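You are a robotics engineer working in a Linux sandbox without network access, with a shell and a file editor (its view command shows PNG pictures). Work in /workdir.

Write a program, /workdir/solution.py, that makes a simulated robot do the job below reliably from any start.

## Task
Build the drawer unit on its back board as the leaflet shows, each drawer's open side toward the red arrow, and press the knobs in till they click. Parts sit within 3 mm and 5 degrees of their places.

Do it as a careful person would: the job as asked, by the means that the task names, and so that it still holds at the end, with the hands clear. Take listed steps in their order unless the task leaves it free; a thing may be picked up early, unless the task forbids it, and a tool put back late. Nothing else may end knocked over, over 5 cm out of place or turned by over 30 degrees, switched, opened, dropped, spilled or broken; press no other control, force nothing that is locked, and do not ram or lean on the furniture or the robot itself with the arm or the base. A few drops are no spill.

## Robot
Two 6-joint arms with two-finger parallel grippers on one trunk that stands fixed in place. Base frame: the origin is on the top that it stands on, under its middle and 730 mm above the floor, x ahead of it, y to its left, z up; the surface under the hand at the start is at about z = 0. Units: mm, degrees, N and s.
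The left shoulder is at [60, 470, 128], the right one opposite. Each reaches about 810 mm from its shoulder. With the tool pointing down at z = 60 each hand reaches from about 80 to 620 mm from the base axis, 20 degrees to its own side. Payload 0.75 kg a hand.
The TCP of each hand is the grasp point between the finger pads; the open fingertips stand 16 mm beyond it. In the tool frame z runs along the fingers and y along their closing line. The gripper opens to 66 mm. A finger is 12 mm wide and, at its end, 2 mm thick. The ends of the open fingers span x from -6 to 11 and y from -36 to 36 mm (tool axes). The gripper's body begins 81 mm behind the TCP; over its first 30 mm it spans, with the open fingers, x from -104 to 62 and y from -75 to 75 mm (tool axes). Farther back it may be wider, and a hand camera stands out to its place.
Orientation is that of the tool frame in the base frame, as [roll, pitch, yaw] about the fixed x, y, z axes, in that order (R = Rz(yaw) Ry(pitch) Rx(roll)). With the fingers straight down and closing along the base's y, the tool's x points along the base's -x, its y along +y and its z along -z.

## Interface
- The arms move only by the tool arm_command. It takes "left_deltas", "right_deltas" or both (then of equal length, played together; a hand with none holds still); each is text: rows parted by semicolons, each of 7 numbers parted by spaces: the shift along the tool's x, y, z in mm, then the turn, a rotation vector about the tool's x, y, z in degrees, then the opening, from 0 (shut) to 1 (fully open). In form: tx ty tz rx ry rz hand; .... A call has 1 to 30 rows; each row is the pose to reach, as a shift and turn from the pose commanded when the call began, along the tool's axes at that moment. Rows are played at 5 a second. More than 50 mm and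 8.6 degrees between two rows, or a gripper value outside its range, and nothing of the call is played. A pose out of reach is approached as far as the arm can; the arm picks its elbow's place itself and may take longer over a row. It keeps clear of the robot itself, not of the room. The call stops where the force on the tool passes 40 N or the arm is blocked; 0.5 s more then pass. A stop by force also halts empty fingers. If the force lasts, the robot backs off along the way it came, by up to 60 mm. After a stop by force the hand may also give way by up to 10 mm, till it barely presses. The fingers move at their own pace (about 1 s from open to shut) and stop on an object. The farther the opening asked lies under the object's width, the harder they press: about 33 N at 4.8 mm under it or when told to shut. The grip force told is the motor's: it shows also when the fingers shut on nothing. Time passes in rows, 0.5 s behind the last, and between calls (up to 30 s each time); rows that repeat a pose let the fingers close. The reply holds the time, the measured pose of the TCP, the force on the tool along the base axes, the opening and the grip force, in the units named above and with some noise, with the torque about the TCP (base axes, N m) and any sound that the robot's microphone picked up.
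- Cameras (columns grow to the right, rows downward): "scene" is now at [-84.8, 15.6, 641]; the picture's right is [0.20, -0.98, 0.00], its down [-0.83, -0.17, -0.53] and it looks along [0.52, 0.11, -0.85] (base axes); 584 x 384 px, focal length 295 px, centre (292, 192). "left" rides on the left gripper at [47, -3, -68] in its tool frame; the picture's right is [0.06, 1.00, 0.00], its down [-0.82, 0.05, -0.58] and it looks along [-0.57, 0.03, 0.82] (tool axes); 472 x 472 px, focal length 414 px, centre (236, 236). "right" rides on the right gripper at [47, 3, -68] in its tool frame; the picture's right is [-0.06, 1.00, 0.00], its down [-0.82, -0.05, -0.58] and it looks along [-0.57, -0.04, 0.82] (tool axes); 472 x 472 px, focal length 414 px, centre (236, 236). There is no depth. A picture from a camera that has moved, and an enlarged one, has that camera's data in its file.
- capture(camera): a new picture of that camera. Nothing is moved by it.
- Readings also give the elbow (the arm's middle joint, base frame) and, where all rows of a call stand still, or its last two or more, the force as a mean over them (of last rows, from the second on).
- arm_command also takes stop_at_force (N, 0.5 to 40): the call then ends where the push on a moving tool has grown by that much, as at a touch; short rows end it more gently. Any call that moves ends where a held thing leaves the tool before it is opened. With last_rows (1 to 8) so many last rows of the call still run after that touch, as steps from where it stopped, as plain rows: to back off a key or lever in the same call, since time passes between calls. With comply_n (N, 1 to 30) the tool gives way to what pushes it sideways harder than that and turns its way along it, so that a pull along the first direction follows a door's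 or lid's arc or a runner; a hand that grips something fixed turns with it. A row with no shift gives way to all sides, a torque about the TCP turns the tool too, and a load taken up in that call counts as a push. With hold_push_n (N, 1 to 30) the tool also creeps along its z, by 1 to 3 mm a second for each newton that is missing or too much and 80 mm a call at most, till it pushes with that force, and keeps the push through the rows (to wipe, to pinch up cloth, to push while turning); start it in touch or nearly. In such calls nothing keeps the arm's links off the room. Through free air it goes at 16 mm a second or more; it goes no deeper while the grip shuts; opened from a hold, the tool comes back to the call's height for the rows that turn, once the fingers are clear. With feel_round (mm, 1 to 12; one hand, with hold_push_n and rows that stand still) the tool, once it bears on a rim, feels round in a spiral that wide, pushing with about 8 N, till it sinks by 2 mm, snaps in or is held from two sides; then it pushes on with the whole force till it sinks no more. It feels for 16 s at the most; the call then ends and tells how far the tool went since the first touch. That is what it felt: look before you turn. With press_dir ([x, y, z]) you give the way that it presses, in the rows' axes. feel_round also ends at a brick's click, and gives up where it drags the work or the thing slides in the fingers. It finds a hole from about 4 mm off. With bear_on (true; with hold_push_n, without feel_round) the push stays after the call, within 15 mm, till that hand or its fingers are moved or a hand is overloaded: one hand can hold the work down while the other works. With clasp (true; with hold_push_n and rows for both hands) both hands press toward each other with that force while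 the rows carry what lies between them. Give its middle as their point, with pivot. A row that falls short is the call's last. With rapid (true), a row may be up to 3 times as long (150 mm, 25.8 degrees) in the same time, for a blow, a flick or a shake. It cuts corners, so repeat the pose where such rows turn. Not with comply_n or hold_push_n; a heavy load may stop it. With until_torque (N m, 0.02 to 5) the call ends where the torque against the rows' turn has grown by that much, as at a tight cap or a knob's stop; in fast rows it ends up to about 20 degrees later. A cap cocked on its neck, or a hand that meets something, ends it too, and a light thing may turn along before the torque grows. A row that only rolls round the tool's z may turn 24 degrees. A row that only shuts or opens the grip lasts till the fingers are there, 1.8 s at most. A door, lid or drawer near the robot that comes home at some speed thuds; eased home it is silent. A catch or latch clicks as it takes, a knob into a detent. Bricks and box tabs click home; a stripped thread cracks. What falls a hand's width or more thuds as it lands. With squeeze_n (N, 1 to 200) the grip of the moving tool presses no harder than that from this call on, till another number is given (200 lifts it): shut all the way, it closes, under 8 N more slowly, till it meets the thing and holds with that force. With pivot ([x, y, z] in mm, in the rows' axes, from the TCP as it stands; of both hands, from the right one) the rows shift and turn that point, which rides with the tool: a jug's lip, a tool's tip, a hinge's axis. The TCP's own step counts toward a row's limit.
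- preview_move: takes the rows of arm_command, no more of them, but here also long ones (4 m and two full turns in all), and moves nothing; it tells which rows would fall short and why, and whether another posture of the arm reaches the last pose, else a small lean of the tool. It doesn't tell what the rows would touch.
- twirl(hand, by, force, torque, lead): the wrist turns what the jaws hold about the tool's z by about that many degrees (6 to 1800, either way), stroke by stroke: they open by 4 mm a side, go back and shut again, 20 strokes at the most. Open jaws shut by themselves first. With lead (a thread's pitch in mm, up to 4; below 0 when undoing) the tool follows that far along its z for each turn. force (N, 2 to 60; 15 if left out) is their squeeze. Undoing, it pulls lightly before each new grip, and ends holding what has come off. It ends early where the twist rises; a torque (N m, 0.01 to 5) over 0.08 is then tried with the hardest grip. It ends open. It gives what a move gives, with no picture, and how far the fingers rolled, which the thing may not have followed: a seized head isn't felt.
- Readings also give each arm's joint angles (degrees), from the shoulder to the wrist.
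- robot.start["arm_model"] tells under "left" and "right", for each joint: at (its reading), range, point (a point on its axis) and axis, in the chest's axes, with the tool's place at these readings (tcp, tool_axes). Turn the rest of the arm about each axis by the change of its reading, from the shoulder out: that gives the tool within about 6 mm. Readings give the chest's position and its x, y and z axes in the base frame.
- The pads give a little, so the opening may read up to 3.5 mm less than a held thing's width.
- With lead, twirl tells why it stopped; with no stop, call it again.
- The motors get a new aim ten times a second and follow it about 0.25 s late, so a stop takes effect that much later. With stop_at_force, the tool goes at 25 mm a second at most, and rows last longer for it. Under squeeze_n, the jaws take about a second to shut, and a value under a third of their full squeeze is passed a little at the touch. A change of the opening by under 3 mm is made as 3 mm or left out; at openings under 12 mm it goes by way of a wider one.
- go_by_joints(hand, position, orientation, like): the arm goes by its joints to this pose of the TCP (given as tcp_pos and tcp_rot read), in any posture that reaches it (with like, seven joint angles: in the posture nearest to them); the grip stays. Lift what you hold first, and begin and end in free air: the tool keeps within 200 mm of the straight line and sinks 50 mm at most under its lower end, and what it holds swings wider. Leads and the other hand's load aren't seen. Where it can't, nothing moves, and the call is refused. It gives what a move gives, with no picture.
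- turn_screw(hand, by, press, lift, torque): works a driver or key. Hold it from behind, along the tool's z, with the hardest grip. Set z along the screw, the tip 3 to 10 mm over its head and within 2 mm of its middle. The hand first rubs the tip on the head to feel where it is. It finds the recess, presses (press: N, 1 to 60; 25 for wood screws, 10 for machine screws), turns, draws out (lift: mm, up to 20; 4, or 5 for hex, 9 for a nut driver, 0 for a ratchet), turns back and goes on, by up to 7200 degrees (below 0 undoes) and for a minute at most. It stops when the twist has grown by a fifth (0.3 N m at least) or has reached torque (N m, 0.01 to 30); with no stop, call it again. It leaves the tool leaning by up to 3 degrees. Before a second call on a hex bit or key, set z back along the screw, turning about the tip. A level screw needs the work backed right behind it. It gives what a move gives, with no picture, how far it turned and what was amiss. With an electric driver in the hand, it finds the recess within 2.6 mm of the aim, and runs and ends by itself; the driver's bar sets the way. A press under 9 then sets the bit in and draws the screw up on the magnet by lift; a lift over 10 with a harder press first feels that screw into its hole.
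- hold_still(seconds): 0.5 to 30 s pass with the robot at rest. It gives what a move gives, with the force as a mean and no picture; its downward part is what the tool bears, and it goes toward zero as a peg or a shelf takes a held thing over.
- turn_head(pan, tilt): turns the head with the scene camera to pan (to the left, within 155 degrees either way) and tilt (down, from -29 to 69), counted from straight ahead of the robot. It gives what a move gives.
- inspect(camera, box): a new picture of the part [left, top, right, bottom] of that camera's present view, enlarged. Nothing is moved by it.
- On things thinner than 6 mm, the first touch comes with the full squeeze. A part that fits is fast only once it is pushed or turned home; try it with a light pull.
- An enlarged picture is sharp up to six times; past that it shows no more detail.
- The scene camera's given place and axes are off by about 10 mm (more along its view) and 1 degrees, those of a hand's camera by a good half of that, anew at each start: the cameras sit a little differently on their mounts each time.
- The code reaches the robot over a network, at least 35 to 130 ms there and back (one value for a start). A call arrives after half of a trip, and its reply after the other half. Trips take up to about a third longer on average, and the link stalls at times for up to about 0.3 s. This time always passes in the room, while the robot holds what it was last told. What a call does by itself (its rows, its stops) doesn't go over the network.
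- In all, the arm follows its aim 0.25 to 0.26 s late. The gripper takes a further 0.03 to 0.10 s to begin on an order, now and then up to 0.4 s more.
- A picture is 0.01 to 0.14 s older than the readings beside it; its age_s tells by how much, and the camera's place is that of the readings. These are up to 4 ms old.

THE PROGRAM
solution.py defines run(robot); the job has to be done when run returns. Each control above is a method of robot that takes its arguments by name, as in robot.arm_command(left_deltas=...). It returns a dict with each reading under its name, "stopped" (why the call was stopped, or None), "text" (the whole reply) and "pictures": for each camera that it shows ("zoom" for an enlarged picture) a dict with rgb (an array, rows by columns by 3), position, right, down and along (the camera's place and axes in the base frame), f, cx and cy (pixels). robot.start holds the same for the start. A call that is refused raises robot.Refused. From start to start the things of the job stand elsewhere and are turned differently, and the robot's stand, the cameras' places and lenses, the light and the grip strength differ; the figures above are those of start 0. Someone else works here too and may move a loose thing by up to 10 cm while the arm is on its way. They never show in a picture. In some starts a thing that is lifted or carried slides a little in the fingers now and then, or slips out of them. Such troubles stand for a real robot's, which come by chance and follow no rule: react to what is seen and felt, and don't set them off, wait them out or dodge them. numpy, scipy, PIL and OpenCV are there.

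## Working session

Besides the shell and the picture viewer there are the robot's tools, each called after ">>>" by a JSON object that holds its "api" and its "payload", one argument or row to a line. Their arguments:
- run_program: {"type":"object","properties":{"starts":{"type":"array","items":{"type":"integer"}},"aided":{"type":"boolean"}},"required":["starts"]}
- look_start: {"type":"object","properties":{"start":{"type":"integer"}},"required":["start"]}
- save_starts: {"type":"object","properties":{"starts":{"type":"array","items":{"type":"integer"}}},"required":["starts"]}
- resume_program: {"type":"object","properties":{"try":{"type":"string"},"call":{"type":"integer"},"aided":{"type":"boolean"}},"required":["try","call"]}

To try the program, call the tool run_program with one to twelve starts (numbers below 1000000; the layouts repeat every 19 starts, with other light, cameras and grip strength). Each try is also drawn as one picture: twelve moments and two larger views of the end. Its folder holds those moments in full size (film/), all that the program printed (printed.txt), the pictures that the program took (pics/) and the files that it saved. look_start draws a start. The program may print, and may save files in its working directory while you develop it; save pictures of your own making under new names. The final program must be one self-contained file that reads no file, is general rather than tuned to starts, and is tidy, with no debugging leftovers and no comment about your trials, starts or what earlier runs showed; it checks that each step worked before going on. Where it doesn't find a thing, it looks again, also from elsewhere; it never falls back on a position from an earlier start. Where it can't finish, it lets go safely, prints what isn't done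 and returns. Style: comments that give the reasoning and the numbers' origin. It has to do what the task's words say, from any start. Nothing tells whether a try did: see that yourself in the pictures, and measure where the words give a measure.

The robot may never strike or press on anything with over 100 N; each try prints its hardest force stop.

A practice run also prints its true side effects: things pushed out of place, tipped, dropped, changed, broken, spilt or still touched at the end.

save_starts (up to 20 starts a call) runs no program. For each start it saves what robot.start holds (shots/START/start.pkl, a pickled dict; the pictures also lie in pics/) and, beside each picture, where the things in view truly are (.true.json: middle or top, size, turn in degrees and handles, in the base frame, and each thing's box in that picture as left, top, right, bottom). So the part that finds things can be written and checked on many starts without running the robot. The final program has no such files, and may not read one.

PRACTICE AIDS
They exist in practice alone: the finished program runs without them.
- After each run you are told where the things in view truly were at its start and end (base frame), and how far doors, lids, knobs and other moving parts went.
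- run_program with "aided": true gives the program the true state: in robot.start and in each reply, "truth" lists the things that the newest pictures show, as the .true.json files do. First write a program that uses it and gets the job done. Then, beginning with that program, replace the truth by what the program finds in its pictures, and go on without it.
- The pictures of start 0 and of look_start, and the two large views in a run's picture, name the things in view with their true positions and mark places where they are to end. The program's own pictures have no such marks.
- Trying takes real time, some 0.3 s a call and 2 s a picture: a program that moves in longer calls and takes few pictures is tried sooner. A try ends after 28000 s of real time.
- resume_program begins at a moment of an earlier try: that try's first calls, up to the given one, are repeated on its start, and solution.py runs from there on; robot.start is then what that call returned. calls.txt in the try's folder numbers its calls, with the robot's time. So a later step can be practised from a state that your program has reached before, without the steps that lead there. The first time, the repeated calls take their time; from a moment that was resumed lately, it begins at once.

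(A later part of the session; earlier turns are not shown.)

```bash
cd /workdir && cat src/c_vision.py src/d_arm.py
```

```text
# ---------------------------------------------------------------- fitting shapes to pictures
class View:
    """A picture and the pose of its camera (x to the right, y down, z along the view)."""

    def __init__(self, picture, T=None):
        self.rgb = np.ascontiguousarray(picture["rgb"][..., :3]).astype(np.float32)
        self.size = np.array(self.rgb.shape[1::-1])
        self.f, self.centre = picture["f"], np.array([picture["cx"], picture["cy"]])
        u, _, vt = np.linalg.svd(np.c_[picture["right"], picture["down"], picture["along"]])
        self.given = pose(picture["position"], u @ vt)
        self.T = self.given if T is None else T
        self.maps, self.heed = {}, 1.0      # heed: the pixels in which a search may use edges

    def pixels(self, local):
        return local[..., :2] / np.maximum(local[..., 2:], 1.0) * self.f + self.centre

    def project(self, points):
        return self.pixels(apply(inv(self.T), points))

    def on_level(self, pixel, z):
        """The point at height z that a pixel shows."""
        ray = self.T[:3, :3] @ np.r_[(np.asarray(pixel) - self.centre) / self.f, 1]
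        return self.T[:3, 3] + ray * (z - self.T[2, 3]) / ray[2]

    def shows(self, pixels, margin=0.0):
        return ((pixels > margin) & (pixels < self.size - margin)).all(-1)

    def colours(self, pixels):
        at = (np.atleast_2d(pixels).reshape(-1, np.shape(pixels)[-2] if np.ndim(pixels) > 1 else 1, 2) - 0.5)
        at = at.astype(np.float32)
        found = cv2.remap(self.rgb, at[..., 0], at[..., 1], cv2.INTER_CUBIC, borderMode=cv2.BORDER_REPLICATE)
        return found.reshape(np.shape(pixels)[:-1] + (3,))

    def edge_maps(self, blur):
        """For 12 directions: near 1 on an edge across that direction, falling off within `blur` pixels."""
        if blur not in self.maps:
            smooth = cv2.GaussianBlur(self.rgb, (0, 0), 0.8)
            gx, gy = (cv2.Sobel(smooth, cv2.CV_32F, i, 1 - i) / 8 for i in (1, 0))
            xx, xy, yy = (gx * gx).sum(2), (gx * gy).sum(2), (gy * gy).sum(2)
            strength, angle = np.sqrt(xx + yy), 0.5 * np.arctan2(2 * xy, xx - yy)
            strength = np.clip((strength - 3) / 12, 0, 1) * self.heed       # grain stays under 3 levels a pixel
            maps = [strength * np.cos(angle - k * np.pi / 12) ** 16 for k in range(12)]
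            self.maps[blur] = np.array([cv2.GaussianBlur(m.astype(np.float32), (0, 0), blur) for m in maps])
        return self.maps[blur]


def shrunk(picture, f):
    """The picture, scaled down if its focal length is over f."""
    scale = min(1.0, f / picture["f"])
    rgb = cv2.resize(np.ascontiguousarray(picture["rgb"]), None, fx=scale, fy=scale, interpolation=cv2.INTER_AREA)
    return dict(picture, rgb=rgb, **{key: picture[key] * scale for key in ("f", "cx", "cy")})


def hidden(points, eye, things):
    """Which of the points lie behind a box of the things, as seen from the eye."""
    behind = np.zeros(len(points), bool)
    for thing in things:
        local = inv(thing.T)
        start = apply(local, points)
        step = apply(local, eye) - start
        step[abs(step) < 1e-9] = 1e-9
        boxes = np.reshape(thing.shape.boxes, (-1, 2, 1, 3))
        a, b = (boxes[:, 0] - start) / step, (boxes[:, 1] - start) / step
        behind |= (np.maximum(np.minimum(a, b).max(2), 0) < np.minimum(np.maximum(a, b).min(2), 1)).any(0)
    return behind


def visible_edges(view, camera, shape, T, others=(), spacing=3.0):
    """Points and directions (in the shape's frame) of the edges that the camera sees of a shape at T."""
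    relative = inv(camera) @ T
    eye = inv(relative)[:3, 3]
    point, along, first, second, rounding = np.split(shape.samples, [3, 6, 9, 12], axis=1)
    sight = unit(eye - point)
    facing = np.c_[(first * sight).sum(1), (second * sight).sum(1)]
    # A rounded edge shows where the line of sight grazes it, or, between two faces in view, at its middle.
    between = unit(first + second)
    grazing = unit(np.cross(along, sight))
    grazing *= np.sign((grazing * between).sum(1, keepdims=True))
    outline = facing.min(1, keepdims=True) < 0
    seen = point + np.maximum(rounding, 0) * (np.where(outline, grazing, between) - first - second)
    local = apply(relative, seen)
    keep = np.where(rounding < 0, outline & (facing.max(1, keepdims=True) > 0), facing.max(1, keepdims=True) > 0.04)[:, 0]
    keep &= (local[:, 2] > 15) & view.shows(view.pixels(local), 4)
    keep &= np.linalg.norm(np.cross(along, sight), axis=1) > 0.15
    index = np.flatnonzero(keep)
    cells = np.floor(view.pixels(local[index]) / spacing).astype(int)
    index = index[np.unique(cells[:, 0] * 4096 + cells[:, 1], return_index=True)[1]]
    clear = apply(T, point[index] + 0.15 * between[index] + 0.3 * sight[index])
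    index = index[~hidden(clear, camera[:3, 3], [Thing("", shape, T), *others])]
    return seen[index], along[index]


def image_normals(view, relative, points, along):
    pixels = view.pixels(apply(relative, points))
    tangent = unit(view.pixels(apply(relative, points + 0.1 * along)) - pixels)
    return pixels, np.c_[-tangent[:, 1], tangent[:, 0]]


def find_edges(view, pixels, normals, reach):
    """How far along each normal the nearest good edge lies, and its contrast (0 where there is none)."""
    if not len(pixels):
        return np.zeros((2, 0))
    steps, reach = np.arange(-np.ceil(reach.max()) - 2.5, np.ceil(reach.max()) + 2.6, 0.5), reach[:, None]
    line = pixels[:, None] + steps[:, None] * normals[:, None]
    sideways = np.c_[normals[:, 1], -normals[:, 0]][:, None]
    profile = sum(view.colours(line + k * sideways) for k in (-1.2, 0, 1.2)) / 3
    slope = np.linalg.norm(gaussian_filter1d(profile, 1.4, axis=1, order=1), axis=2) * 2
    peak = np.zeros(slope.shape, bool)
    peak[:, 1:-1] = (slope[:, 1:-1] >= slope[:, :-2]) & (slope[:, 1:-1] > slope[:, 2:])
    merit = np.sqrt(slope) * peak * (abs(steps) <= reach) * np.exp(-0.5 * (steps / reach) ** 2)
    rows, best = np.arange(len(pixels)), np.clip(merit.argmax(1), 1, len(steps) - 2)
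    before, top, after = (slope[rows, best + k] for k in (-1, 0, 1))
    offset = steps[best] + 0.25 * (before - after) / np.minimum(before - 2 * top + after, -1e-6)
    return offset, np.where((merit[rows, best] > 0) & (top > 6), top, 0.0)


class Fit:
    """Finds the numbers x that lay shapes on the edges in pictures.

    links: (view, shape, place, others), where place(x) gives the camera's and the shape's pose.
    spread: how far each number is expected to lie from 0.
    """

    def __init__(self, links, spread, reaches=(6, 4, 2.5, 1.5), start=None):
        self.links, self.spread = links, np.array(spread, float)
        self.x = np.zeros(len(spread)) if start is None else np.array(start, float)
        for reach in reaches:
            self.match(reach)
            for _ in range(3):
                self.improve(max(0.35, reach / 4))
        self.match(reaches[-1])
        on_edge = [abs(miss) < 0.8 for miss in np.split(self.misses(self.x), np.cumsum([len(m[0]) for m in self.matches])[:-1])]
        self.hits = np.array([each.sum() for each in on_edge])
        self.share = self.hits.sum() / max(1, self.expected.sum())
        # To choose between fits: edges found count for a fit, and edges missed against it.
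        self.merit = np.concatenate([m[4][each] for m, each in zip(self.matches, on_edge)]).sum() - 0.6 * self.votes

    def match(self, reach):
        self.matches, self.expected, self.votes = [], np.zeros(len(self.links), int), 0.0
        for k, (view, shape, place, others) in enumerate(self.links):
            camera, T = place(self.x)
            points, along = visible_edges(view, camera, shape, T, others)
            pixels, normals = image_normals(view, inv(camera) @ T, points, along)
            # The shapes are true to about a third of a millimetre, which is more than a pixel close to a camera.
            coarse = np.maximum(0.35 * view.f / apply(inv(camera) @ T, points)[:, 2], 1.0)
            offset, contrast = find_edges(view, pixels, normals, np.maximum(reach, 1.5 * coarse))
            # The points of one straight edge share their error, so together they count as 12 at the most.
            lines = np.round(np.c_[9 * along, np.cross(points, along) / 3]) @ 101.0 ** np.arange(6)
            _, line, counts = np.unique(lines, return_inverse=True, return_counts=True)
            votes, good = 1 / (1 + counts[line] / 12), contrast > 0
            self.expected[k], self.votes = len(points), self.votes + votes.sum()
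            self.matches.append((points[good], (pixels + offset[:, None] * normals)[good],
                                 (normals / coarse[:, None])[good], np.minimum(contrast[good] / 25, 1.0), votes[good]))

    def misses(self, x):
        result = []
        for (view, _, place, _), (points, pixels, normals, *_) in zip(self.links, self.matches):
            camera, T = place(x)
            result.append(((view.pixels(apply(inv(camera) @ T, points)) - pixels) * normals).sum(1))
        return np.concatenate(result)

    def improve(self, tolerance):
        miss = self.misses(self.x)
        slopes = np.stack([(self.misses(self.x + 1e-3 * e) - miss) / 1e-3 for e in np.eye(len(self.x))], 1)
        # An edge of good contrast is found to about 0.8 pixels.
        weight = np.concatenate([m[3] * m[4] for m in self.matches]) / (1 + (miss / tolerance) ** 2) / 0.8 ** 2
        self.covariance = np.linalg.inv((slopes.T * weight) @ slopes + np.diag(self.spread ** -2))
        self.x = self.x - self.covariance @ ((slopes.T * weight) @ miss + self.x / self.spread ** 2)


def edge_scores(view, relatives, points, along, blur):
    """The mean edge strength under a shape's points, for each of many poses in the camera's frame."""
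    maps, relatives, scores = view.edge_maps(blur), np.asarray(relatives, np.float32), []
    ends = np.r_[np.c_[points, np.ones(len(points))], np.c_[along, np.zeros(len(points))]].T.astype(np.float32)
    for part in np.array_split(relatives, 1 + len(relatives) // 400):
        (x, dx), (y, dy), (z, dz) = (np.hsplit(part[:, k] @ ends, 2) for k in range(3))
        x, y = x / np.maximum(z, 1), y / np.maximum(z, 1)
        direction = (np.arctan2(dx - x * dz, y * dz - dy) * np.float32(12 / np.pi) + 24.5).astype(np.int32) % 12
        column, row = ((v * np.float32(view.f) + np.float32(c)).astype(np.int32) for v, c in zip((x, y), view.centre))
        inside = (column > 0) & (column < view.size[0]) & (row > 0) & (row < view.size[1])
        scores.append((maps.take((direction * view.size[1] + row) * view.size[0] + column, mode="clip") * inside).mean(1))
    return np.concatenate(scores)


def scan(view, shape, poses, offsets, step):
    """How well a shape falls on edges, for each of some poses with each of many offsets that lie `step` apart."""
    pixel = np.linalg.norm(poses[0][:3, 3] - view.T[:3, 3]) / view.f
    blur = float(np.clip(round(0.6 * step / pixel), 1, 6))
    scores = np.zeros((len(poses), len(offsets)))
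    for k, each in enumerate(poses):
        points, along = visible_edges(view, view.T, shape, each, (), 2 * blur)
        relatives = np.tile(inv(view.T) @ each, (len(offsets), 1, 1))
        relatives[:, :3, 3] += offsets @ view.T[:3, :3]
        if len(points) and len(offsets):
            scores[k] = edge_scores(view, relatives, points[::1 + len(points) // 90], along[::1 + len(points) // 90], blur)
    return scores


def search(view, shape, T, reach, yaws, step, count=1, apart=40.0):
    """The poses, shifted from T by up to reach along x and y and turned by the yaws, that best fall on edges."""
    offsets = np.mgrid[-reach[0]:reach[0] + 1:step, -reach[1]:reach[1] + 1:step, :1].reshape(3, -1).T
    offsets = offsets[view.shows(view.project(T[:3, 3] + offsets))]
    turned, found = [slid(T, 0, 0, yaw) for yaw in yaws], []
    scores = scan(view, shape, turned, offsets, step)
    while len(found) < count and scores.size and scores.max() > 0:
        k, best = np.unravel_index(scores.argmax(), scores.shape)
        found.append(shift(*offsets[best]) @ turned[k])
        scores[:, np.linalg.norm(offsets - offsets[best], axis=1) < apart] = 0
    return found


def likeliest(views, thing, poses, others, count=4):
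    """Those of many poses near a thing's own that best fall on edges in the views, and that differ by 5 mm or more."""
    poses, scores, found = np.asarray(poses), np.zeros(len(poses)), []
    for view in views:
        points, along = visible_edges(view, view.T, thing.shape, thing.T, others, 6)
        if len(points) > 10:
            sparse = slice(None, None, 1 + len(points) // 150)
            score = edge_scores(view, inv(view.T) @ poses, points[sparse], along[sparse], 4.0)
            scores += (score - score.mean()) / (score.std() + 1e-9)
    corners = poses[:, :3] @ np.insert(thing.shape.corners(), 3, 1, axis=1).T
    while len(found) < count and scores.max() > -np.inf:
        found.append(poses[scores.argmax()])
        scores[abs(corners - corners[scores.argmax()]).max((1, 2)) < 5] = -np.inf
    return found


def slid(T, x, y, yaw):
    """A pose moved over the table, and turned about the vertical through its own origin."""
    return pose(T[:3, 3] + [x, y, 0], (turn(z=yaw) @ T)[:3, :3])


def settle(view, shape, T, others=(), reaches=(5, 3, 2, 1.5)):
    """Slides a shape over the table onto the edges near it; gives the share of its edges found, and its pose."""
    fit = Fit([(view, shape, lambda x: (view.T, slid(T, *x)), others)], [8, 8, 10], reaches)
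    return fit.share * (fit.hits[0] >= 12), slid(T, *fit.x)


def aim_view(view, things, others, reach):
    """The camera poses, up to `reach` pixels off the view's own, from which the things' edges best fall on edges."""
    edges = [visible_edges(view, view.T, t.shape, t.T, [o for o in things + others if o is not t], 8) for t in things]
    points = np.concatenate([apply(t.T, e[0]) for t, e in zip(things, edges)])
    along = np.concatenate([e[1] @ t.T[:3, :3].T for t, e in zip(things, edges)])
    if len(points) < 20:
        return []
    step, sparse = reach / 22, slice(None, None, 1 + len(points) // 200)
    # Turning the camera stands in for shifting it sideways, too; the roll and the distance are off in proportion.
    trials = np.mgrid[-22:23, -22:23, -3:4, -1:2].reshape(4, -1).T
    relatives = np.tile(np.eye(4), (len(trials), 1, 1))
    relatives[:, :3, :3] = Rotation.from_rotvec(trials[:, :3] * [1, 1, 3.5] * step / view.f).as_matrix()
    relatives[:, 2, 3] = trials[:, 3] * 3 * step
    relatives = relatives @ inv(view.T)
    scores, found = edge_scores(view, relatives, points[sparse], along[sparse], max(2.0, round(0.7 * step))), []
    for _ in range(3):
        found.append(inv(relatives[scores.argmax()]))
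        scores[abs(trials - trials[scores.argmax()])[:, :2].max(1) < 3] = 0
    return found


def blobs(mask, least):
    """Middle, area and mask of each patch of a mask."""
    count, labels, stats, middles = cv2.connectedComponentsWithStats(mask.astype(np.uint8))
    return [(middles[i] + 0.5, stats[i, 4], labels == i) for i in range(1, count) if stats[i, 4] >= least]


# ---------------------------------------------------------------- one arm
JOINTS = [0, 1, 3, 4, 5, 6]         # of the seven readings, the third never moves
# The joints' servo, measured by comparing commands with readings: degrees of give for each N m, degrees of sag for
# each N m of the arm's own weight, and the degrees by which friction holds a joint back. The shoulder's friction
# grows with its load, and is greater on the way up.
GIVE = np.array([0.3, 0.46, 0.28, 1.1, 0.7, 4.0])
SAG = np.array([0.0, -0.175, -0.105, -0.7, -0.3, 0.0])
FRICTION = np.array([0.16, 0.51, 0.44, 0.15, 0.23, 0.22])
LOADED_FRICTION = np.array([0.0, 0.08, 0.0, 0.0, 0.0, 0.0])
SKEW = np.array([0.0, -0.2, 0.0, 0.0, 0.0, 0.0])
FULL_OPENING = 66.0
TIP = 16.0                          # the fingertips beyond the TCP
PAD = np.array([4.5, 0.0, TIP])     # the middle of their ends
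FRONT_TIP = np.array([9.0, 0.0, TIP])     # their corner on the camera's side
WRIST = (0.0, 0.0, -199.7)          # where the wrist's axes meet, by the arm's model
WAIST_LIMIT = 77.0                  # turned farther inward, preview_move says that an arm would meet the robot's body
FULL_STRETCH = 597.0                # shoulder to wrist: the links' 306 and 300 mm with the elbow still bent by 20 degrees


def finger_shape(opening):
    """The fingers' outlines as the hand's camera sees them, in the tool's frame (triangulated in its pictures)."""
    shape, to_camera = Shape(), unit([1, 0, -1])
    for s in (1, -1):
        def at(x, y, z):
            return [x, s * (y + opening / 2), z]
        shape.edge(at(10, 0, TIP), at(-1.1, -0.1, 15.8), to_camera, to_camera, spacing=0.5)
        shape.edge(at(-1.1, -0.1, 15.8), at(-17.45, 4.5, -30), to_camera, to_camera, spacing=1)
        shape.edge(at(8.9, 1.44, TIP), at(15.76, 18.03, -20), to_camera, to_camera, spacing=0.6)
    return shape


@lru_cache(maxsize=None)
def hand_shape(opening, camera=False):
    """Boxes round the fingers, which widen toward their roots, and round the gripper's body."""
    shape = Shape()
    for s in (1, -1):
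        for z in np.arange(TIP, -60, -6.0):
            back = TIP - z + 6
            shape.box([-1.5 - 0.36 * back, s * (opening / 2 + 0.09 * (back - 6)), z],
                      [10 + 0.2 * back, s * (opening / 2 + min(2 + 0.46 * back, 23)), z - 6])
    if camera:
        shape.box([25, -26, -56], [68, 26, -115])
    return shape.box([-25, -78, -62], [25, 78, -112]).box([-104, -35, -81], [25, 35, -190])


LINK = Shape().box([-34, -34, 0], [34, 34, 300])        # the upper arm and the forearm, with their motors


class Arm:
    """Knows where a hand truly is, and what to command to bring it somewhere."""

    def __init__(self, side, start):
        model, chest = start["arm_model"][side], np.array(start["chest position"])
        self.side = side
        self.zero, self.limits = np.array(model["at"])[JOINTS], np.array(model["range"])[JOINTS]
        self.limits = self.limits + [4.0, -4.0]
        self.limits[0, 1] = WAIST_LIMIT - 0.8       # commands run ahead of the joint by up to that much
        self.points, self.axes = np.array(model["point"])[JOINTS] + chest, unit(np.array(model["axis"])[JOINTS])
        self.home = pose(model["tcp"] + chest, Rotation.from_matrix(np.array(model["tool_axes"]).T).as_matrix())
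        self.offsets = np.zeros(6)          # true joint angles less their readings
        self.base = np.eye(4)               # the robot in the frame of the things, which is the scene camera's reckoning
        self.trim = np.eye(4)               # the same, as the last picture showed it for the place where it was taken
        self.aim, self.command = None, None     # the last command, as joint angles and as the pose that the robot keeps
        self.aim_opening, self.held = FULL_OPENING, None
        self.sightings, self.finger_fits, self.looked = [], [], False
        self.read(start, lost=True)
        self.given_mount = inv(self.reading) @ View(start["pictures"][side]).given
        self.mount = self.given_mount       # the camera in the tool's frame

    def chain(self, q):
        """The tool's pose, and a point and the axis of each joint."""
        R, p, points, axes = np.eye(3), np.zeros(3), [], []
        turns = Rotation.from_rotvec(self.axes * np.radians(q - self.zero)[:, None]).as_matrix()
        for point, axis, turned in zip(self.points, self.axes, turns):
            points.append(R @ point + p)
            axes.append(R @ axis)
            R = R @ turned
            p = points[-1] - R @ point
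        return pose(p, R) @ self.home, np.array(points), np.array(axes)

    def toward(self, q, goal):
        """How the tool moves with the joints (base axes), and how far it is from a goal."""
        T, points, axes = self.chain(q)
        twist = np.degrees(cv2.Rodrigues(goal[:3, :3] @ T[:3, :3].T)[0].ravel())
        return np.r_[np.radians(np.cross(axes, T[:3, 3] - points)).T, axes.T], np.r_[goal[:3, 3] - T[:3, 3], twist]

    def solve(self, goal, q, margin=0.0):
        """The joint readings near q at which the tool is truly at the goal, or None."""
        q, goal = q + self.offsets, inv(self.trim) @ goal
        for _ in range(25):
            slopes, miss = self.toward(q, goal)
            if abs(miss).max() < 0.003:
                q = q - self.offsets
                inside = (q > self.limits[:, 0] + margin).all() and (q < self.limits[:, 1] - margin).all()
                return q if inside else None
            step = np.linalg.solve(slopes.T @ slopes + 1e-5 * np.eye(6), slopes.T @ miss)
            q = q + step * min(1.0, 25 / abs(step).max())
        return None

    def stretch(self, goal):
        return np.linalg.norm(apply(goal, WRIST) - self.shoulder)

    def waist(self, goal):
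        x, y, _ = apply(inv(self.base) @ goal, WRIST) - self.points[1]
        return self.axes[0, 2] * np.degrees(np.arctan2(y, x)) - self.offsets[0]

    def in_range(self, goal):
        """Whether the wrist can be where a tool pose needs it, with a little to spare for corrections."""
        return self.stretch(goal) < FULL_STRETCH - 4 and self.waist(goal) < WAIST_LIMIT - 1.8

    def awkwardness(self, q, goal):
        """0 for an easy posture; it rises toward each limit, so that a hold that is a little off still leaves a way."""
        # The waist turned in, the wrist's roll and bend at their ends, its axes in line, the hand folded onto the shoulder.
        spare = min((WAIST_LIMIT - 1.8 - q[0]) / 4, (168 - abs(q[5])) / 24, (self.limits[4, 1] - 2 - q[4]) / 8,
                    (abs(q[4]) - 12) / 14, (150 - q[2]) / 12)
        return np.inf if spare < 0 else 14 * max(0, 1 - spare) + 0.4 * max(0, self.stretch(goal) - 540)

    def reach(self, goal):
        """Joint readings for a tool pose, with the elbow up and the wrist bent down; None if out of reach."""
        if self.stretch(goal) > FULL_STRETCH:
            return None
        q = np.array([self.waist(goal), 10, 80, 0, 90, 0])
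        q[5] = np.sign(self.axes[5] @ self.home[:3, 2]) * heading(inv(self.chain(q)[0]) @ goal)
        q = self.solve(goal, q, margin=-180)
        return None if q is None else self.solve(goal, np.r_[q[:5], wrap(q[5])])

    def moments(self, q):
        """The N m on each joint from the arm's own weight, and from a newton that hangs in the fingers."""
        T, p, axes = self.chain(q)
        middles = [p[1] + 0.7 * (p[2] - p[1]), (p[2] + p[3]) / 2, (p[3] + p[4]) / 2, p[4], apply(T, [-10, 0, -115]), apply(T, [0, 0, 30])]
        levers = np.triu((np.cross(UP, np.array(middles) - p[:, None]) * axes[:, None]).sum(2), -1) / 1000
        return levers[:, :5] @ [7.7, 3.1, 4.0, 1.1, 5.9], levers[:, 5]      # N, as usual for an arm of this size

    def aim_for(self, q, lead=0.0):
        """The command that brings the joints to q. lead: 1 or -1 for a joint on its way up or down, 0 for one at rest."""
        own, hanging = self.moments(q)
        weight = WEIGHTS[self.held.name] if self.held else 0.0
        return q + SAG * own - GIVE * hanging * weight + SKEW + (FRICTION + LOADED_FRICTION * abs(own)) * lead

    def read(self, reply, lost=False):
        """Takes in a reply. After a stop the robot's own commanded pose is lost and has to be reckoned anew."""
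        key = self.side + "_"
        self.reading = pose(reply[key + "tcp_pos"], Rotation.from_euler("xyz", reply[key + "tcp_rot"], True).as_matrix())
        self.force, self.opening = np.array(reply[key + "contact_force"]), reply[key + "grip_width"]
        # The joints are told to 0.1 degrees only; the tool's position, told to 0.1 mm, refines them.
        q = np.array(reply[key + "joint angles"])[JOINTS]
        slopes, miss = self.toward(q, self.reading)
        self.q = q + np.linalg.solve(slopes.T @ slopes + np.eye(6), slopes.T @ miss)
        # The force told is what the motors strain against, so it shows how far the command lies ahead.
        _, points, axes = self.chain(self.q)
        strain = (axes * (np.cross(points[4] - points, self.force) / 1000 + reply[key + "torque"])).sum(1)
        aim = self.q + SAG * self.moments(self.q)[0] - GIVE * strain
        self.aim, guess = aim if lost else self.aim, self.chain(aim)[0]
        self.guesses = 1 if lost else min(self.guesses + 1, 25)         # a running mean evens out their noise
        self.command = guess if lost else self.command @ from_step(to_step(inv(self.command) @ guess) / self.guesses)

    def tool_at(self, q):
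        return self.trim @ self.chain(q + self.offsets)[0]

    @property
    def tool(self):
        return self.tool_at(self.q)

    @property
    def shoulder(self):
        return apply(self.base, self.points[1])

    def body(self, q, opening, camera=True):
        """The hand, the forearm and the upper arm at some joint readings."""
        T, points, axes = self.chain(q + self.offsets)
        parts = [Thing("hand", hand_shape(round(opening), camera), self.trim @ T)]
        for start, end in ((points[4], points[2]), (points[2], points[1])):
            along = unit(end - start)
            parts.append(Thing("link", LINK, self.trim @ pose(start, np.c_[np.cross(axes[2], along), axes[2], along])))
        return parts

    @property
    def blinds(self):
        """What of the arm may be in a camera's way."""
        return self.body(self.q, self.opening, camera=False)

    @property
    def load(self):
        """The held thing where it is now."""
        return Thing(self.held.name, self.held.shape, self.tool @ self.held.T, self.held.colour)

    def path(self, goals, q=None, pace=1.0, rows=1):
        """Joint readings, a row apart, along straight lines through the goals; None if out of reach."""
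        q = self.q if q is None else q
        here, path = self.tool_at(q), []
        for goal in goals:
            shifting = goal[:3, 3] - here[:3, 3]
            turning = to_step(inv(here) @ goal)[3:]
            # Well inside the 50 mm and 8.6 degrees that a row may take, to leave room for easing in and out.
            count = max(rows, int(np.ceil(max(np.linalg.norm(shifting) / 36, np.linalg.norm(turning) / 6.2) / pace)))
            for k in range(1, count + 1):
                part = k / count - 0.2 * np.sin(2 * np.pi * k / count) / (2 * np.pi)
                last, q = q, self.solve(shift(*(part * shifting)) @ here @ turn(*(part * turning)), q)
                if q is None or abs(q - last).max() > 20:
                    return None
                path.append(q)
            here = goal
        return path

    def swing(self, goal, hump):
        """A path by the joints to the readings `goal`; it begins and ends with the shoulder's lift by `hump` degrees."""
        def along(count):
            parts = np.arange(1, count + 1) / count
            ways, lifts = (parts - ease * np.sin(2 * np.pi * parts) / (2 * np.pi) for ease in (0.7 if hump else 0.3, 0.3))
            return [self.q + way * (goal - self.q) + hump * np.sin(np.pi * lift) * np.array([0, -1, 0, 0, 1, 0])
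                    for way, lift in zip(ways, lifts)]
        trial = along(12)
        return along(max(2, int(np.ceil(13 * max(self.row_share(a, b) for a, b in zip([self.q] + trial, trial))))))

    def row_share(self, a, b):
        """The step between two joint readings, in rows of the largest size allowed."""
        step = to_step(inv(self.chain(a)[0]) @ self.chain(b)[0])
        return max(np.linalg.norm(step[:3]) / 47, np.linalg.norm(step[3:]) / 8.2)

    def pressing_path(self, steps):
        """A path through (tool pose, force, its point, rows): the soft joints are sent as far ahead as gives that force."""
        q, ahead, path = self.q, np.zeros(6), []
        for goal, force, point, rows in steps:
            part = self.path([goal], q, rows=rows)
            if part is None:
                return None
            q = part[-1]
            _, points, axes = self.chain(q + self.offsets)
            before, ahead = ahead, GIVE * (axes * np.cross(apply(inv(self.base), point) - points, force)).sum(1) / 1000
            path += [each + before + (ahead - before) * (k + 1) / len(part) for k, each in enumerate(part)]
        return path

    def aims(self, path, settle=True):
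        """Joint commands for a path: each joint is led by its friction, then left without strain so as not to creep."""
        aims, lead = [], np.zeros(6)
        for before, q in zip([self.q] + path, path):
            lead = np.clip(lead + (q - before) / 0.06, -1, 1)
            aims.append(self.aim_for(q, lead))
        return aims + [aims[-1]] * 3 + [self.aim_for(path[-1])] if settle else aims

    def spaced(self, aims):
        """The same commands, with more between those that lie too far apart for one row."""
        spaced = []
        for last, aim in zip([self.aim] + aims, aims):
            spaced += list(np.linspace(last, aim, 2 + int(self.row_share(last, aim) + (0 if spaced else 0.3)))[1:])
        return spaced

    def rows(self, aims):
        """The text of rows for joint commands; the last of them becomes the commanded pose."""
        poses = [self.chain(aim)[0] for aim in aims]
        steps = [to_step(inv(self.command) @ T) for T in poses]
        self.aim, self.command = aims[-1], poses[-1]
        return ";".join(" ".join("%.3f" % v for v in [*step, self.aim_opening / FULL_OPENING]) for step in steps)
```

```bash
cd /workdir && cat src/e_rig.py src/f_find.py
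```

```text
# ---------------------------------------------------------------- the robot as a whole
class Trouble(Exception):
    """A step did not work."""


def clearance(points, things, enough=30.0):
    """The least distance from the points to the things' boxes; below 0 where they are inside."""
    points = np.ascontiguousarray(points.T)
    for thing in things:
        middles, halves = thing.shape.extents()
        local = thing.T[:3, :3].T @ (points - thing.T[:3, 3:])
        local = local[:, (abs(local - middles[0]) < halves[0] + enough).all(0)]
        if local.size:
            outside = abs(local - middles[1:]) - halves[1:]
            enough = min(enough, (np.sqrt((np.maximum(outside, 0) ** 2).sum(1)) + np.minimum(outside.max(1), 0)).min())
    return enough


@lru_cache(maxsize=None)
def slides(step):
    """Ways in which a thing can move between the pads: along the tool's x and z, and round its y."""
    return np.array([shift(x * step, 0, z * step) @ turn(y=angle)
                     for x in range(-8, 9) for z in range(-6, 13) for angle in range(-27, 28, 3)])


def squared(T, grip):
    """The pose of a thing in the tool's frame, once the pads have centred and squared it; its place along them stays."""
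    return from_step(to_step(T @ grip.T) * [1, 0, 1, 0, 1, 0]) @ inv(grip.T)


class Rig:
    """Both arms and the cameras, and the things on the table that they have to keep clear of."""

    def __init__(self, robot):
        self.robot = robot
        self.left, self.right = self.arms = [Arm(side, robot.start) for side in ("left", "right")]
        self.scene = View(robot.start["pictures"]["scene"])
        self.things = [Thing("pole", POLE, np.eye(4))]
        self.calibration = np.zeros(27)
        self.clicked = False
        self.taken = None           # the way by which the thing in a hand was taken

    def other(self, arm):
        return self.right if arm is self.left else self.left

    def besides(self, *things):
        return [each for each in self.things if each not in things]

    # ---- moving
    def send(self, arm, aims, **options):
        """Plays joint commands, and listens for a knob's click meanwhile."""
        aims = arm.spaced(aims)
        for part in np.array_split(aims, (len(aims) + 29) // 30):
            try:
                reply = self.robot.arm_command(**{arm.side + "_deltas": arm.rows(part)}, **options)
            except self.robot.Refused as refusal:
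                reply = dict(self.robot.hold_still(seconds=0.5), stopped=str(refusal))
            cut = reply["stopped"] or ("out of reach" in reply["text"] and "a row was out of reach")
            for each in self.arms:
                each.read(reply, lost=each is arm and bool(cut))
            self.clicked |= any(word in str(reply.get("heard")) for word in ("click", "snap"))
            if cut:
                raise Trouble("the %s arm stopped: %s" % (arm.side, cut))

    def move(self, arm, *goals, pace=1.0, settle=True):
        """Moves the tool along straight lines."""
        path = arm.path(goals, pace=pace)
        if path is None:
            raise Trouble("the %s hand can't reach a pose" % arm.side)
        self.send(arm, arm.aims(path, settle))

    def press(self, arm, steps):
        path = arm.pressing_path(steps)
        if path is None:
            raise Trouble("the %s hand can't reach a pose" % arm.side)
        self.send(arm, arm.aims(path, settle=False))

    def room(self, arm, q, opening, held=None, more=()):
        """How far the arm at some readings, with what it holds, stays from the table and the things."""
        hand, forearm, _ = arm.body(q, opening)
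        points = [apply(hand.T, hand.shape.cloud()), apply(forearm.T, LINK.cloud(18))]
        if held:
            points.append(apply(hand.T @ held.T, held.shape.cloud()))
        points = np.concatenate(points)
        return min(clearance(points, [*self.things, *more]), points[:, 2].min() + 5)        # touching the mat does no harm

    def travel(self, arm, goal, settle=True):
        """Swings the arm to a pose in free air, as high over the things between as it has to."""
        def room(q):
            return self.room(arm, q, max(arm.opening, arm.aim_opening * (not arm.held)), arm.held, other_hand)

        arm.trim, other_hand = arm.base, self.other(arm).blinds[:1]
        q = arm.reach(goal)
        if q is not None:
            ends = room(arm.q) - 2, room(q) - 2
            for margin, hump in ((m, h) for m in (25, 10) for h in (0, 3, 6, 10, 15, 22, 30)):
                path = arm.swing(q, hump)
                path = [arm.q] + [each for a, b in zip([arm.q] + path, path) for each in ((a + b) / 2, b)]
                # The margin asked for grows by 3 mm a half row from what there is at either end.
                if all(room(each) > min(margin, ends[0] + 3 * k - 6, ends[1] + 3 * (len(path) - k) - 9)
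                       for k, each in enumerate(path)):
                    self.send(arm, arm.aims(path[2::2], settle))
                    return
        raise Trouble("the %s arm has no free way" % arm.side)

    def park(self, arm):
        """Takes the arm out of the other's way and out of the scene camera's sight of the work."""
        spot = shift(*arm.shoulder + [240, 0, 132])
        if np.linalg.norm(arm.tool[:3, 3] - spot[:3, 3]) > 50:
            self.travel(arm, spot @ DOWN)

    def grip(self, arm, opening, rows=6, **options):
        arm.aim_opening = opening
        self.send(arm, [arm.aim_for(arm.q)] * rows, **options)

    # ---- looking
    def hand_view(self, arm):
        view = View(self.robot.capture(camera=arm.side)["pictures"][arm.side])
        if not arm.looked:          # the pictures of the start were taken on the move
            arm.mount = arm.given_mount = inv(arm.reading) @ view.given
            arm.looked = True
        # The picture tells the camera's pose by the readings at that moment, more finely than a move's reply.
        slopes, miss = arm.toward(arm.q, view.given @ inv(arm.given_mount))
        arm.q = arm.q + np.linalg.solve(slopes.T @ slopes + 1e-4 * np.eye(6), slopes.T @ miss)
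        view.T = arm.tool @ arm.mount
        return view

    def scene_view(self, points, margin=3):
        """An enlarged scene picture that holds the points."""
        pixels = self.scene.project(points)
        low = np.clip(pixels.min(0) - margin, 0, self.scene.size - 20)
        high = np.clip(pixels.max(0) + margin, low + 20, self.scene.size)
        reply = self.robot.inspect(camera="scene", box=[int(v) for v in (*low, *high)])
        # Enlarged more than to about 0.6 mm a pixel, faint edges are too soft to be found.
        return View(shrunk(reply["pictures"]["zoom"], 1100), self.scene.T)

    def measure(self, arm, loose=(), scene=True, trials=(), pressed=False):
        """Fits things near the hand, the held thing and the hand's own error to fresh pictures; gives if all were found.

        loose: pairs of a thing and how far it may be off, as a step in its frame; the others stand on the first.
        trials: other poses to try for the last of them. A held thing is tried as if it had slid between the pads.
        pressed: the held thing has just been pushed down, so it won't have sunk between them.
        """
        views = [self.hand_view(arm)]
        things, slacks = [thing for thing, _ in loose], [slack for _, slack in loose]
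        pad = arm.tool @ shift(*PAD - [0, 0, 6])
        if arm.held:
            arm.held.T, size = squared(arm.held.T, self.taken.grip), np.ptp(arm.held.shape.corners(), axis=0).max()
            things.append(arm.load)
            slacks.append((2, 0.5, 2, 0.7, max(1.5, 130 / size), 0.7))      # between the pads a thing slides and swivels
            trials = pad @ slides(min(2.5, size / 26)) @ inv(pad) @ arm.load.T
        if scene:
            views.append(self.scene_view(np.concatenate([t.corners for t in things]), margin=8))
        blinds = [t for t in self.besides(*things) if t.name != "leaflet"
                  and np.linalg.norm(t.T[:2, 3] - things[0].T[:2, 3]) < 250] + arm.blinds
        for wall in (t for t in things if t.name == "wall" and pressed):
            wall.lean = find_lean(views[1], wall, blinds + [t for t in things if t is not wall])
        # The calibration leaves 1 to 2 mm and a quarter degree.
        spread = np.r_[1.2, 1.2, 1.5, 0.5, 0.5, 0.5, np.ravel(slacks)]

        def attempt(last, reaches):
            starts = [Thing(t.name, t.shape, T) for t, T in zip(things, [t.T for t in things[:-1]] + [last])]

            @lru_cache(maxsize=1)
            def poses(*x):
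                steps = np.zeros(len(spread))
                steps[spread > 0] = x
                error, *steps = [from_step(step) for step in steps.reshape(-1, 6)]
                found = [t.T @ step for t, step in zip(starts, steps)]
                found[1:len(loose)] = [found[0] @ inv(starts[0].T) @ T for T in found[1:len(loose)]]
                if arm.held:
                    found[-1] = pad @ error @ steps[-1] @ inv(pad) @ last
                return [pad @ error @ inv(pad) @ views[0].T, self.scene.T] + found

            fit = Fit([(view, t.shape, lambda x, i=i, k=k: (poses(*x)[i], poses(*x)[2 + k]),
                        blinds + [o for o in starts if o is not t])
                       for k, t in enumerate(starts) for i, view in enumerate(views)], spread[spread > 0], reaches)
            hits, expected = (counts.reshape(len(things), -1).sum(1) for counts in (fit.hits, fit.expected))
            # A fit that is far from what was expected has to be clearly better.
            moved = np.linalg.norm(apply(last, things[-1].shape.corners()) - things[-1].corners, axis=1).mean()
            surprise = ((fit.x / fit.spread) ** 2).sum() + (moved / 1.5) ** 2
            sunk = things[-1].corners[:, 2].mean() - apply(poses(*fit.x)[-1], things[-1].shape.corners())[:, 2].mean()
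            merit = fit.merit - 3 * np.log1p(surprise / 4) - 3 * pressed * max(0.0, sunk - 1.5)
            note('  measure', [t.name for t in things], fit.hits, fit.expected, fit.x, round(merit))
            return merit, hits / np.maximum(expected, 20), poses(*fit.x)

        results = [attempt(things[-1].T, reaches) for reaches in ((5, 4, 2.5, 1.5), (14, 11, 8, 6, 4, 2.5, 1.5))]
        if len(trials) and (not loose or max(shares[-1] for _, shares, _ in results) < 0.85):
            results += [attempt(T, (8, 6, 4, 2.5, 1.5)) for T in likeliest(views, things[-1], trials, blinds + things[:-1])]
        _, shares, (camera, _, *found) = max(results, key=lambda result: result[0])
        if any(share < 0.55 and thing.name != "wall" for thing, share in zip(things, shares)):
            return False
        if arm.held and arm.held.shape is KNOB:         # its spin about its own axis doesn't show
            found[-1] = found[-1] @ turn(z=-heading(inv(arm.load.T) @ found[-1]))
        arm.trim = camera @ inv(views[0].T) @ arm.trim
        for thing, T in zip(things, found):
            thing.T = T
        if arm.held:
            arm.held.T = inv(arm.tool) @ found[-1]
            note('  held', to_step(arm.held.T @ self.taken.grip.T))
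        return True

    # ---- calibrating
    def looking_at(self, arm, point, turned, height):
        """The upright tool pose at a height from which the hand's camera sees a point just above the fingers."""
        x, y, _ = point - arm.shoulder
        tool = turn(z=np.degrees(np.arctan2(y, x)) + turned) @ DOWN
        camera = tool @ arm.given_mount
        sight = camera[:3, :3] @ unit([0, -0.12, 1])
        return shift(*(point + sight * (height + camera[2, 3] - point[2]) / sight[2] - camera[:3, 3])) @ tool

    def fit_fingers(self, arm, view):
        """Where the camera sits on the hand, from the fingers in its picture."""
        fingers = finger_shape(arm.opening)
        points, along = visible_edges(view, arm.given_mount, fingers, np.eye(4))
        trials = np.array([shift(x, y) for x in range(-18, 19) for y in range(-18, 19)])
        found = []
        for ahead in range(-30, 31, 2):
            relatives = shift(z=ahead) @ trials @ inv(arm.given_mount)
            scores = edge_scores(view, relatives, points[::3], along[::3], 2.0)
            found.append((scores.max(), inv(relatives[scores.argmax()])))
        fits = [(Fit([(view, fingers, lambda x: (mount @ from_step(x), np.eye(4)), ())], [5, 5, 5, 0.8, 0.8, 0.8]), mount)
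                for _, mount in sorted(found, key=lambda f: -f[0])[:5]]
        fit, mount = max(fits, key=lambda f: f[0].share)
        note('  fingers', fit.share, to_step(inv(arm.given_mount) @ mount @ from_step(fit.x)))
        if fit.share > 0.8:
            arm.finger_fits.append((mount @ from_step(fit.x), fit.covariance))

    def sight(self, arm):
        """Takes a hand picture of the things and calibrates with it; gives whether they were found."""
        view = self.hand_view(arm)
        if len(arm.finger_fits) < 2:
            self.fit_fingers(arm, view)
            self.calibrate()
            view.T = arm.tool @ arm.mount
        things = [t for t in self.things if t.name not in ("pole", "leaflet", "rack")
                  and view.shows(view.project(apply(t.T, t.shape.samples[::9, :3]))).mean() > 0.1]
        # Uncalibrated, the camera may point 6 degrees off and stand 30 mm off, which makes 130 pixels.
        for start in aim_view(view, things, arm.blinds, 130 if len(arm.sightings) < 2 else 60) if things else ():
            camera = lru_cache(maxsize=1)(lambda *x: start @ from_step(x))
            links = [(view, t.shape, lambda x, t=t: (camera(*x), t.T), [o for o in things if o is not t] + arm.blinds)
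                     for t in things]
            fit = Fit(links, [15, 15, 15, 4, 4, 4], (20, 16, 13, 10, 7, 4, 2.5, 1.5))
            note('  sight', arm.side, fit.share, fit.hits.sum(), to_step(inv(camera(*fit.x)) @ view.T))
            if fit.share > 0.65 and fit.hits.sum() > 200:
                arm.sightings.append((arm.q, camera(*fit.x), fit.covariance))
                self.calibrate()
                return True
        return False

    def calibrate(self):
        """The robot's place, the joints' offsets and the cameras' mounts that explain all sightings best."""
        slack = np.diag([0.5, 0.5, 0.5, 0.1, 0.1, 0.1]) ** 2        # what play in the joints leaves unexplained
        # By the interface: 10 mm and a degree for the scene camera, 2 to 6 degrees at a hand, half the first for a mount.
        spread = np.r_[12, 12, 1, [2, 0.8, 1, 2, 1.5, 3, 6, 6, 10, 0.6, 0.6, 0.6] * 2]

        def whitened(seen, reckoned, covariance):
            return np.linalg.solve(np.linalg.cholesky(covariance), to_step(inv(seen) @ reckoned))

        def misses(x):
            self.calibration, parts = x, [x / spread]
            for arm, own in zip(self.arms, x[3:].reshape(2, 12)):
                arm.base = arm.trim = flat(*x[:3])
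                arm.offsets, arm.mount = own[:6], arm.given_mount @ from_step(own[6:])
                parts += [whitened(mount, arm.mount, covariance + slack / 9) for mount, covariance in arm.finger_fits]
                parts += [whitened(camera, arm.tool_at(q) @ arm.mount, covariance + slack) for q, camera, covariance in arm.sightings]
            return np.concatenate(parts)

        x = least_squares(misses, self.calibration, max_nfev=6).x
        r = misses(least_squares(misses, x, loss="cauchy", f_scale=3, max_nfev=8).x)
        note('  calibration', self.calibration[:3], self.left.offsets, self.right.offsets, abs(r[27:]).max(initial=0))
        self.things[0].T = self.left.base


# ---------------------------------------------------------------- finding things in a picture
def best_of(view, shape, poses, others=()):
    """The share and pose of the best fit among some poses."""
    return max([settle(view, shape, T, others) for T in poses], key=lambda fit: fit[0], default=(0.0, None))


def inside(point, thing, margin=0.0):
    """Whether a point lies over a thing's footprint."""
    corners, local = thing.shape.corners(), apply(inv(thing.T), point)
    return ((local > corners.min(0) - margin) & (local < corners.max(0) + margin))[:2].all()


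def find_drawers(view, others, wanted, closer):
    """Drawers that stand on their backs; closer(points) gives a better view. The hole tells a front's way round."""
    def free(T):
        return not any(inside(T[:3, 3], thing, 20 * (thing.name != "drawer")) for thing in others + drawers) \
            and not hidden(apply(T, [[0, 0, FRONT_TOP]]), view.T[:3, 3], others)[0]

    def either_way(view, poses):
        return best_of(view, DRAWER_FRONT, [T @ turn(z=yaw) for T in poses for yaw in (0, 180)])

    drawers = []
    poses = search(view, DRAWER_FRONT, shift(280, -20), (320, 380), np.arange(0, 360, 12), 4, count=60, apart=30)
    for share, T in sorted((either_way(view, [T]) for T in list(filter(free, poses))[:20]), key=lambda fit: -fit[0])[:wanted + 4]:
        if len(drawers) < wanted and share > 0.5 and free(T):
            near = closer(apply(T, DRAWER.corners()))
            share, T = either_way(near, [T] + search(near, DRAWER_FRONT, T, (16, 16), np.arange(0, 360, 5), 2, count=2, apart=5))
            note('  front', share, T[:2, 3])
            if share > 0.72 and free(T) and settle(near, DRAWER, T, others + drawers, (2, 1.5))[0] > 0.65:
                drawers.append(Thing("drawer", DRAWER, T))
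                drawers[-1].view = near
    for drawer in drawers:
        drawer.colour = shade(drawer.view, drawer, others + [each for each in drawers if each is not drawer])
        del drawer.view
    return drawers


def shade(view, drawer, others):
    """A front's colour, if clear, by its rim beside the pale wall under it. Glare can whiten the face, but not the rim."""
    ratios, eye = [], view.T[:3, 3]
    # Of the open side only the walls' edges show, so it serves only where no other side does.
    for yaw, depth, along in ((90, 28.5, 19), (-90, 28.5, 19), (180, 23.5, 23), (0, 23.5, 26)):
        side = drawer.T @ turn(z=yaw)
        if unit(eye - apply(side, [0, 0, 82])) @ side[:3, 1] > 0.12 and (yaw or not ratios):
            rim, wall = (apply(side, [[x, y, z] for x in np.linspace(-along, along, 7 if yaw else 2)])
                         for y, z in ((depth + 2.1, 81), (depth + 0.1, 45)))
            free = ~hidden(wall, eye, others)
            ratios += list((view.colours(view.project(rim)).sum(1) / view.colours(view.project(wall)).sum(1))[free])
    ratio = np.median(ratios) if ratios else np.nan
    note('  shade', float(ratio))
    return "dark" if ratio < 0.62 else "pale" if ratio > 0.74 else None


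def strange(view, things):
    """The pixels that show neither the green mat nor a known thing."""
    red, green, blue = np.moveaxis(cv2.GaussianBlur(view.rgb, (0, 0), 1.5), -1, 0)
    mask = ((red > green - 3) & (red > blue - 3) & (red > 40)).astype(np.uint8)
    for thing in things:
        for box in thing.corners.reshape(-1, 8, 3):
            if apply(inv(view.T), box)[:, 2].min() > 20:
                cv2.fillConvexPoly(mask, cv2.convexHull(view.project(box).astype(np.int32)), 0)
    return cv2.morphologyEx(mask, cv2.MORPH_OPEN, np.ones((7, 7)))


def find_fallen(views, shape, tilts, level, point, others, blinds):
    """The pose of a thing that has come to rest within 17 cm of a point, or None. blinds: what else hides it in each view.

    It is sought with each of the tilts, on a level; then the best poses are fitted freely to all the views.
    """
    middle, fits = shift(*(shape.corners().min(0) + shape.corners().max(0)) / 2), []

    def fitted(T, chosen, reaches):
        @lru_cache(maxsize=1)
        def poses(*x):      # a hand's camera may be off by a millimetre or two
            return [views[0].T] + [shift(*x[6:]) @ view.T for view in views[1:]], T @ middle @ from_step(x[:6]) @ inv(middle)
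        fit = Fit([(views[k], shape, lambda x, k=k: (poses(*x)[0][k], poses(*x)[1]), others + blinds[k]) for k in chosen],
                  [10] * 6 + [1.5] * 3, reaches)
        return fit.merit, fit.hits.sum() / max(60, fit.expected.sum()), poses(*fit.x)[1]

    grid = point * [1, 1, 0] + np.mgrid[-170:171:4, -170:171:4, :1].reshape(3, -1).T
    for k, view in enumerate(views):
        mask = strange(view, others)
        view.heed = cv2.dilate(mask, np.ones((11, 11)))
        pixels = view.project(grid + [0, 0, 35])
        inside = view.shows(pixels)
        spots = grid[inside][cv2.dilate(mask, np.ones((35, 35)))[tuple(pixels[inside].astype(int).T[::-1])] > 0]
        if not len(spots):
            continue
        centre, rests = spots.mean(0), [tilt @ inv(middle) for tilt in tilts]
        poses = [flat(*centre[:2], yaw, level - apply(rest, shape.corners())[:, 2].min()) @ rest
                 for rest in rests for yaw in range(0, 360, 8)]
        scores, starts = scan(view, shape, poses, spots - centre, 5), []
        for best in np.argsort(-scores.max(1))[:100]:
            T = shift(*spots[scores[best].argmax()] - centre) @ poses[best]
            if len(starts) < 10 and all(abs(apply(T, shape.corners()) - apply(each, shape.corners())).max() > 16 for each in starts):
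                starts.append(T)
        singles = sorted((fitted(T, [k], (12, 9, 6, 4, 2.5, 1.5)) for T in starts), key=lambda fit: -fit[0])
        # The ways round that look nearly alike are told apart by all the views together.
        fits += [fitted(T @ middle @ flip @ inv(middle), range(len(views)), (12, 9, 6, 4, 2.5, 1.5))
                 for _, _, T in singles[:2] for flip in (np.eye(4), turn(x=180), turn(y=180), turn(z=180))]
    fits = [fit for fit in fits if fit[1] > 0.7 and clearance(apply(fit[2], shape.cloud()), others) > -4]
    note('  fallen', [(round(fit[0]), round(fit[1], 2)) for fit in sorted(fits, key=lambda fit: -fit[0])][:6])
    return max(fits, key=lambda fit: fit[0])[2] if fits else None


def find_lean(view, wall, others):
    """By how much a side board leans outward; 0 if it is hidden."""
    fit = max((Fit([(view, SIDE_BOARD, lambda x: (view.T, wall.seat @ turn(x=x[0])), others)], [5], (4, 2.5, 1.5), [start])
               for start in (0, 3, 6, 9, -4)), key=lambda fit: fit.merit)
    note('  lean', fit.x, fit.hits, fit.expected)
    return fit.x[0] * (fit.share > 0.7 and fit.hits[0] > 30)


def brass(rgb):
    """Brass is a far deeper yellow than any of the woods."""
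    red, green, blue = np.moveaxis(rgb + 1.0, -1, 0)
    return (blue < 0.42 * red) & (green > 0.55 * red) & (green < 1.05 * red) & (red > 35)


def level_under(spot, things):
    """The height of the highest top over a spot of the table."""
    tops = [0.0]
    for thing in things:
        x, y, _ = apply(inv(thing.T), spot)
        tops += [thing.T[2, 3] + high[2] for low, high in thing.shape.boxes if low[0] < x < high[0] and low[1] < y < high[1]]
    return max(tops)


# How a knob may rest: the turn of its axis from upright, the height of its neck, and the share of its edges to be found.
# It lies on its head's side or tipped onto its peg; a fallen one may have its peg up, on something or in the air.
KNOB_RESTS = [(90, 9, 0.5), (70, 8.5, 0.65), (115, 12, 0.7), (140, 13, 0.7), (180, 11, 0.7)]


def find_knobs(view, others, blinds):
    """Knobs that stand in their strip's holes, or rest on the table, the strip or the unit."""
    found, pixel = [], np.linalg.norm(view.on_level(view.size / 2, 0) - view.T[:3, 3]) / view.f
    mask = brass(cv2.GaussianBlur(view.rgb, (0, 0), 1.0))
    for (middle, area, _), level in product(blobs(mask, 50 / pixel ** 2), (0, 17, BACK_THICK + FRONT_TOP)):
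        reach = [np.sqrt(area) * pixel * 0.6 + 4] * 2
        for tilt, height, least in KNOB_RESTS + [(0, 8, 0.5)] * (level == 17):
            spot = view.on_level(middle, level + height + 5 * (tilt == 0)) * [1, 1, 0]
            if abs(level_under(spot, others) - level) < 2:
                T, yaws = shift(*spot + [0, 0, level + height]) @ turn(y=-tilt), np.arange(0, 360, 15) if tilt % 180 else [0]
                for T in search(view, KNOB_ABOUT_NECK, T, reach, yaws, 1.5, count=4 if least == 0.5 else 2, apart=4):
                    share, T = settle(view, KNOB_ABOUT_NECK, T, others + blinds, (4, 2.5, 1.5))
                    if share > max(least, 0.7 * (level > 0 and tilt > 0)):
                        found.append((share - 0.3 * least, T @ shift(z=-15)))
    knobs = []
    for share, T in sorted(found, key=lambda f: -f[0]):
        if not any(same_knob(knob.T, T) for knob in knobs):
            knobs.append(Thing("knob", KNOB, T))
            knobs[-1].share = share
    return knobs


def same_knob(first, second):
    """Whether two poses have their heads, which are 18 mm thick, in one place."""
    return np.linalg.norm(apply(first, [0, 0, 20]) - apply(second, [0, 0, 20])) < 16
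```

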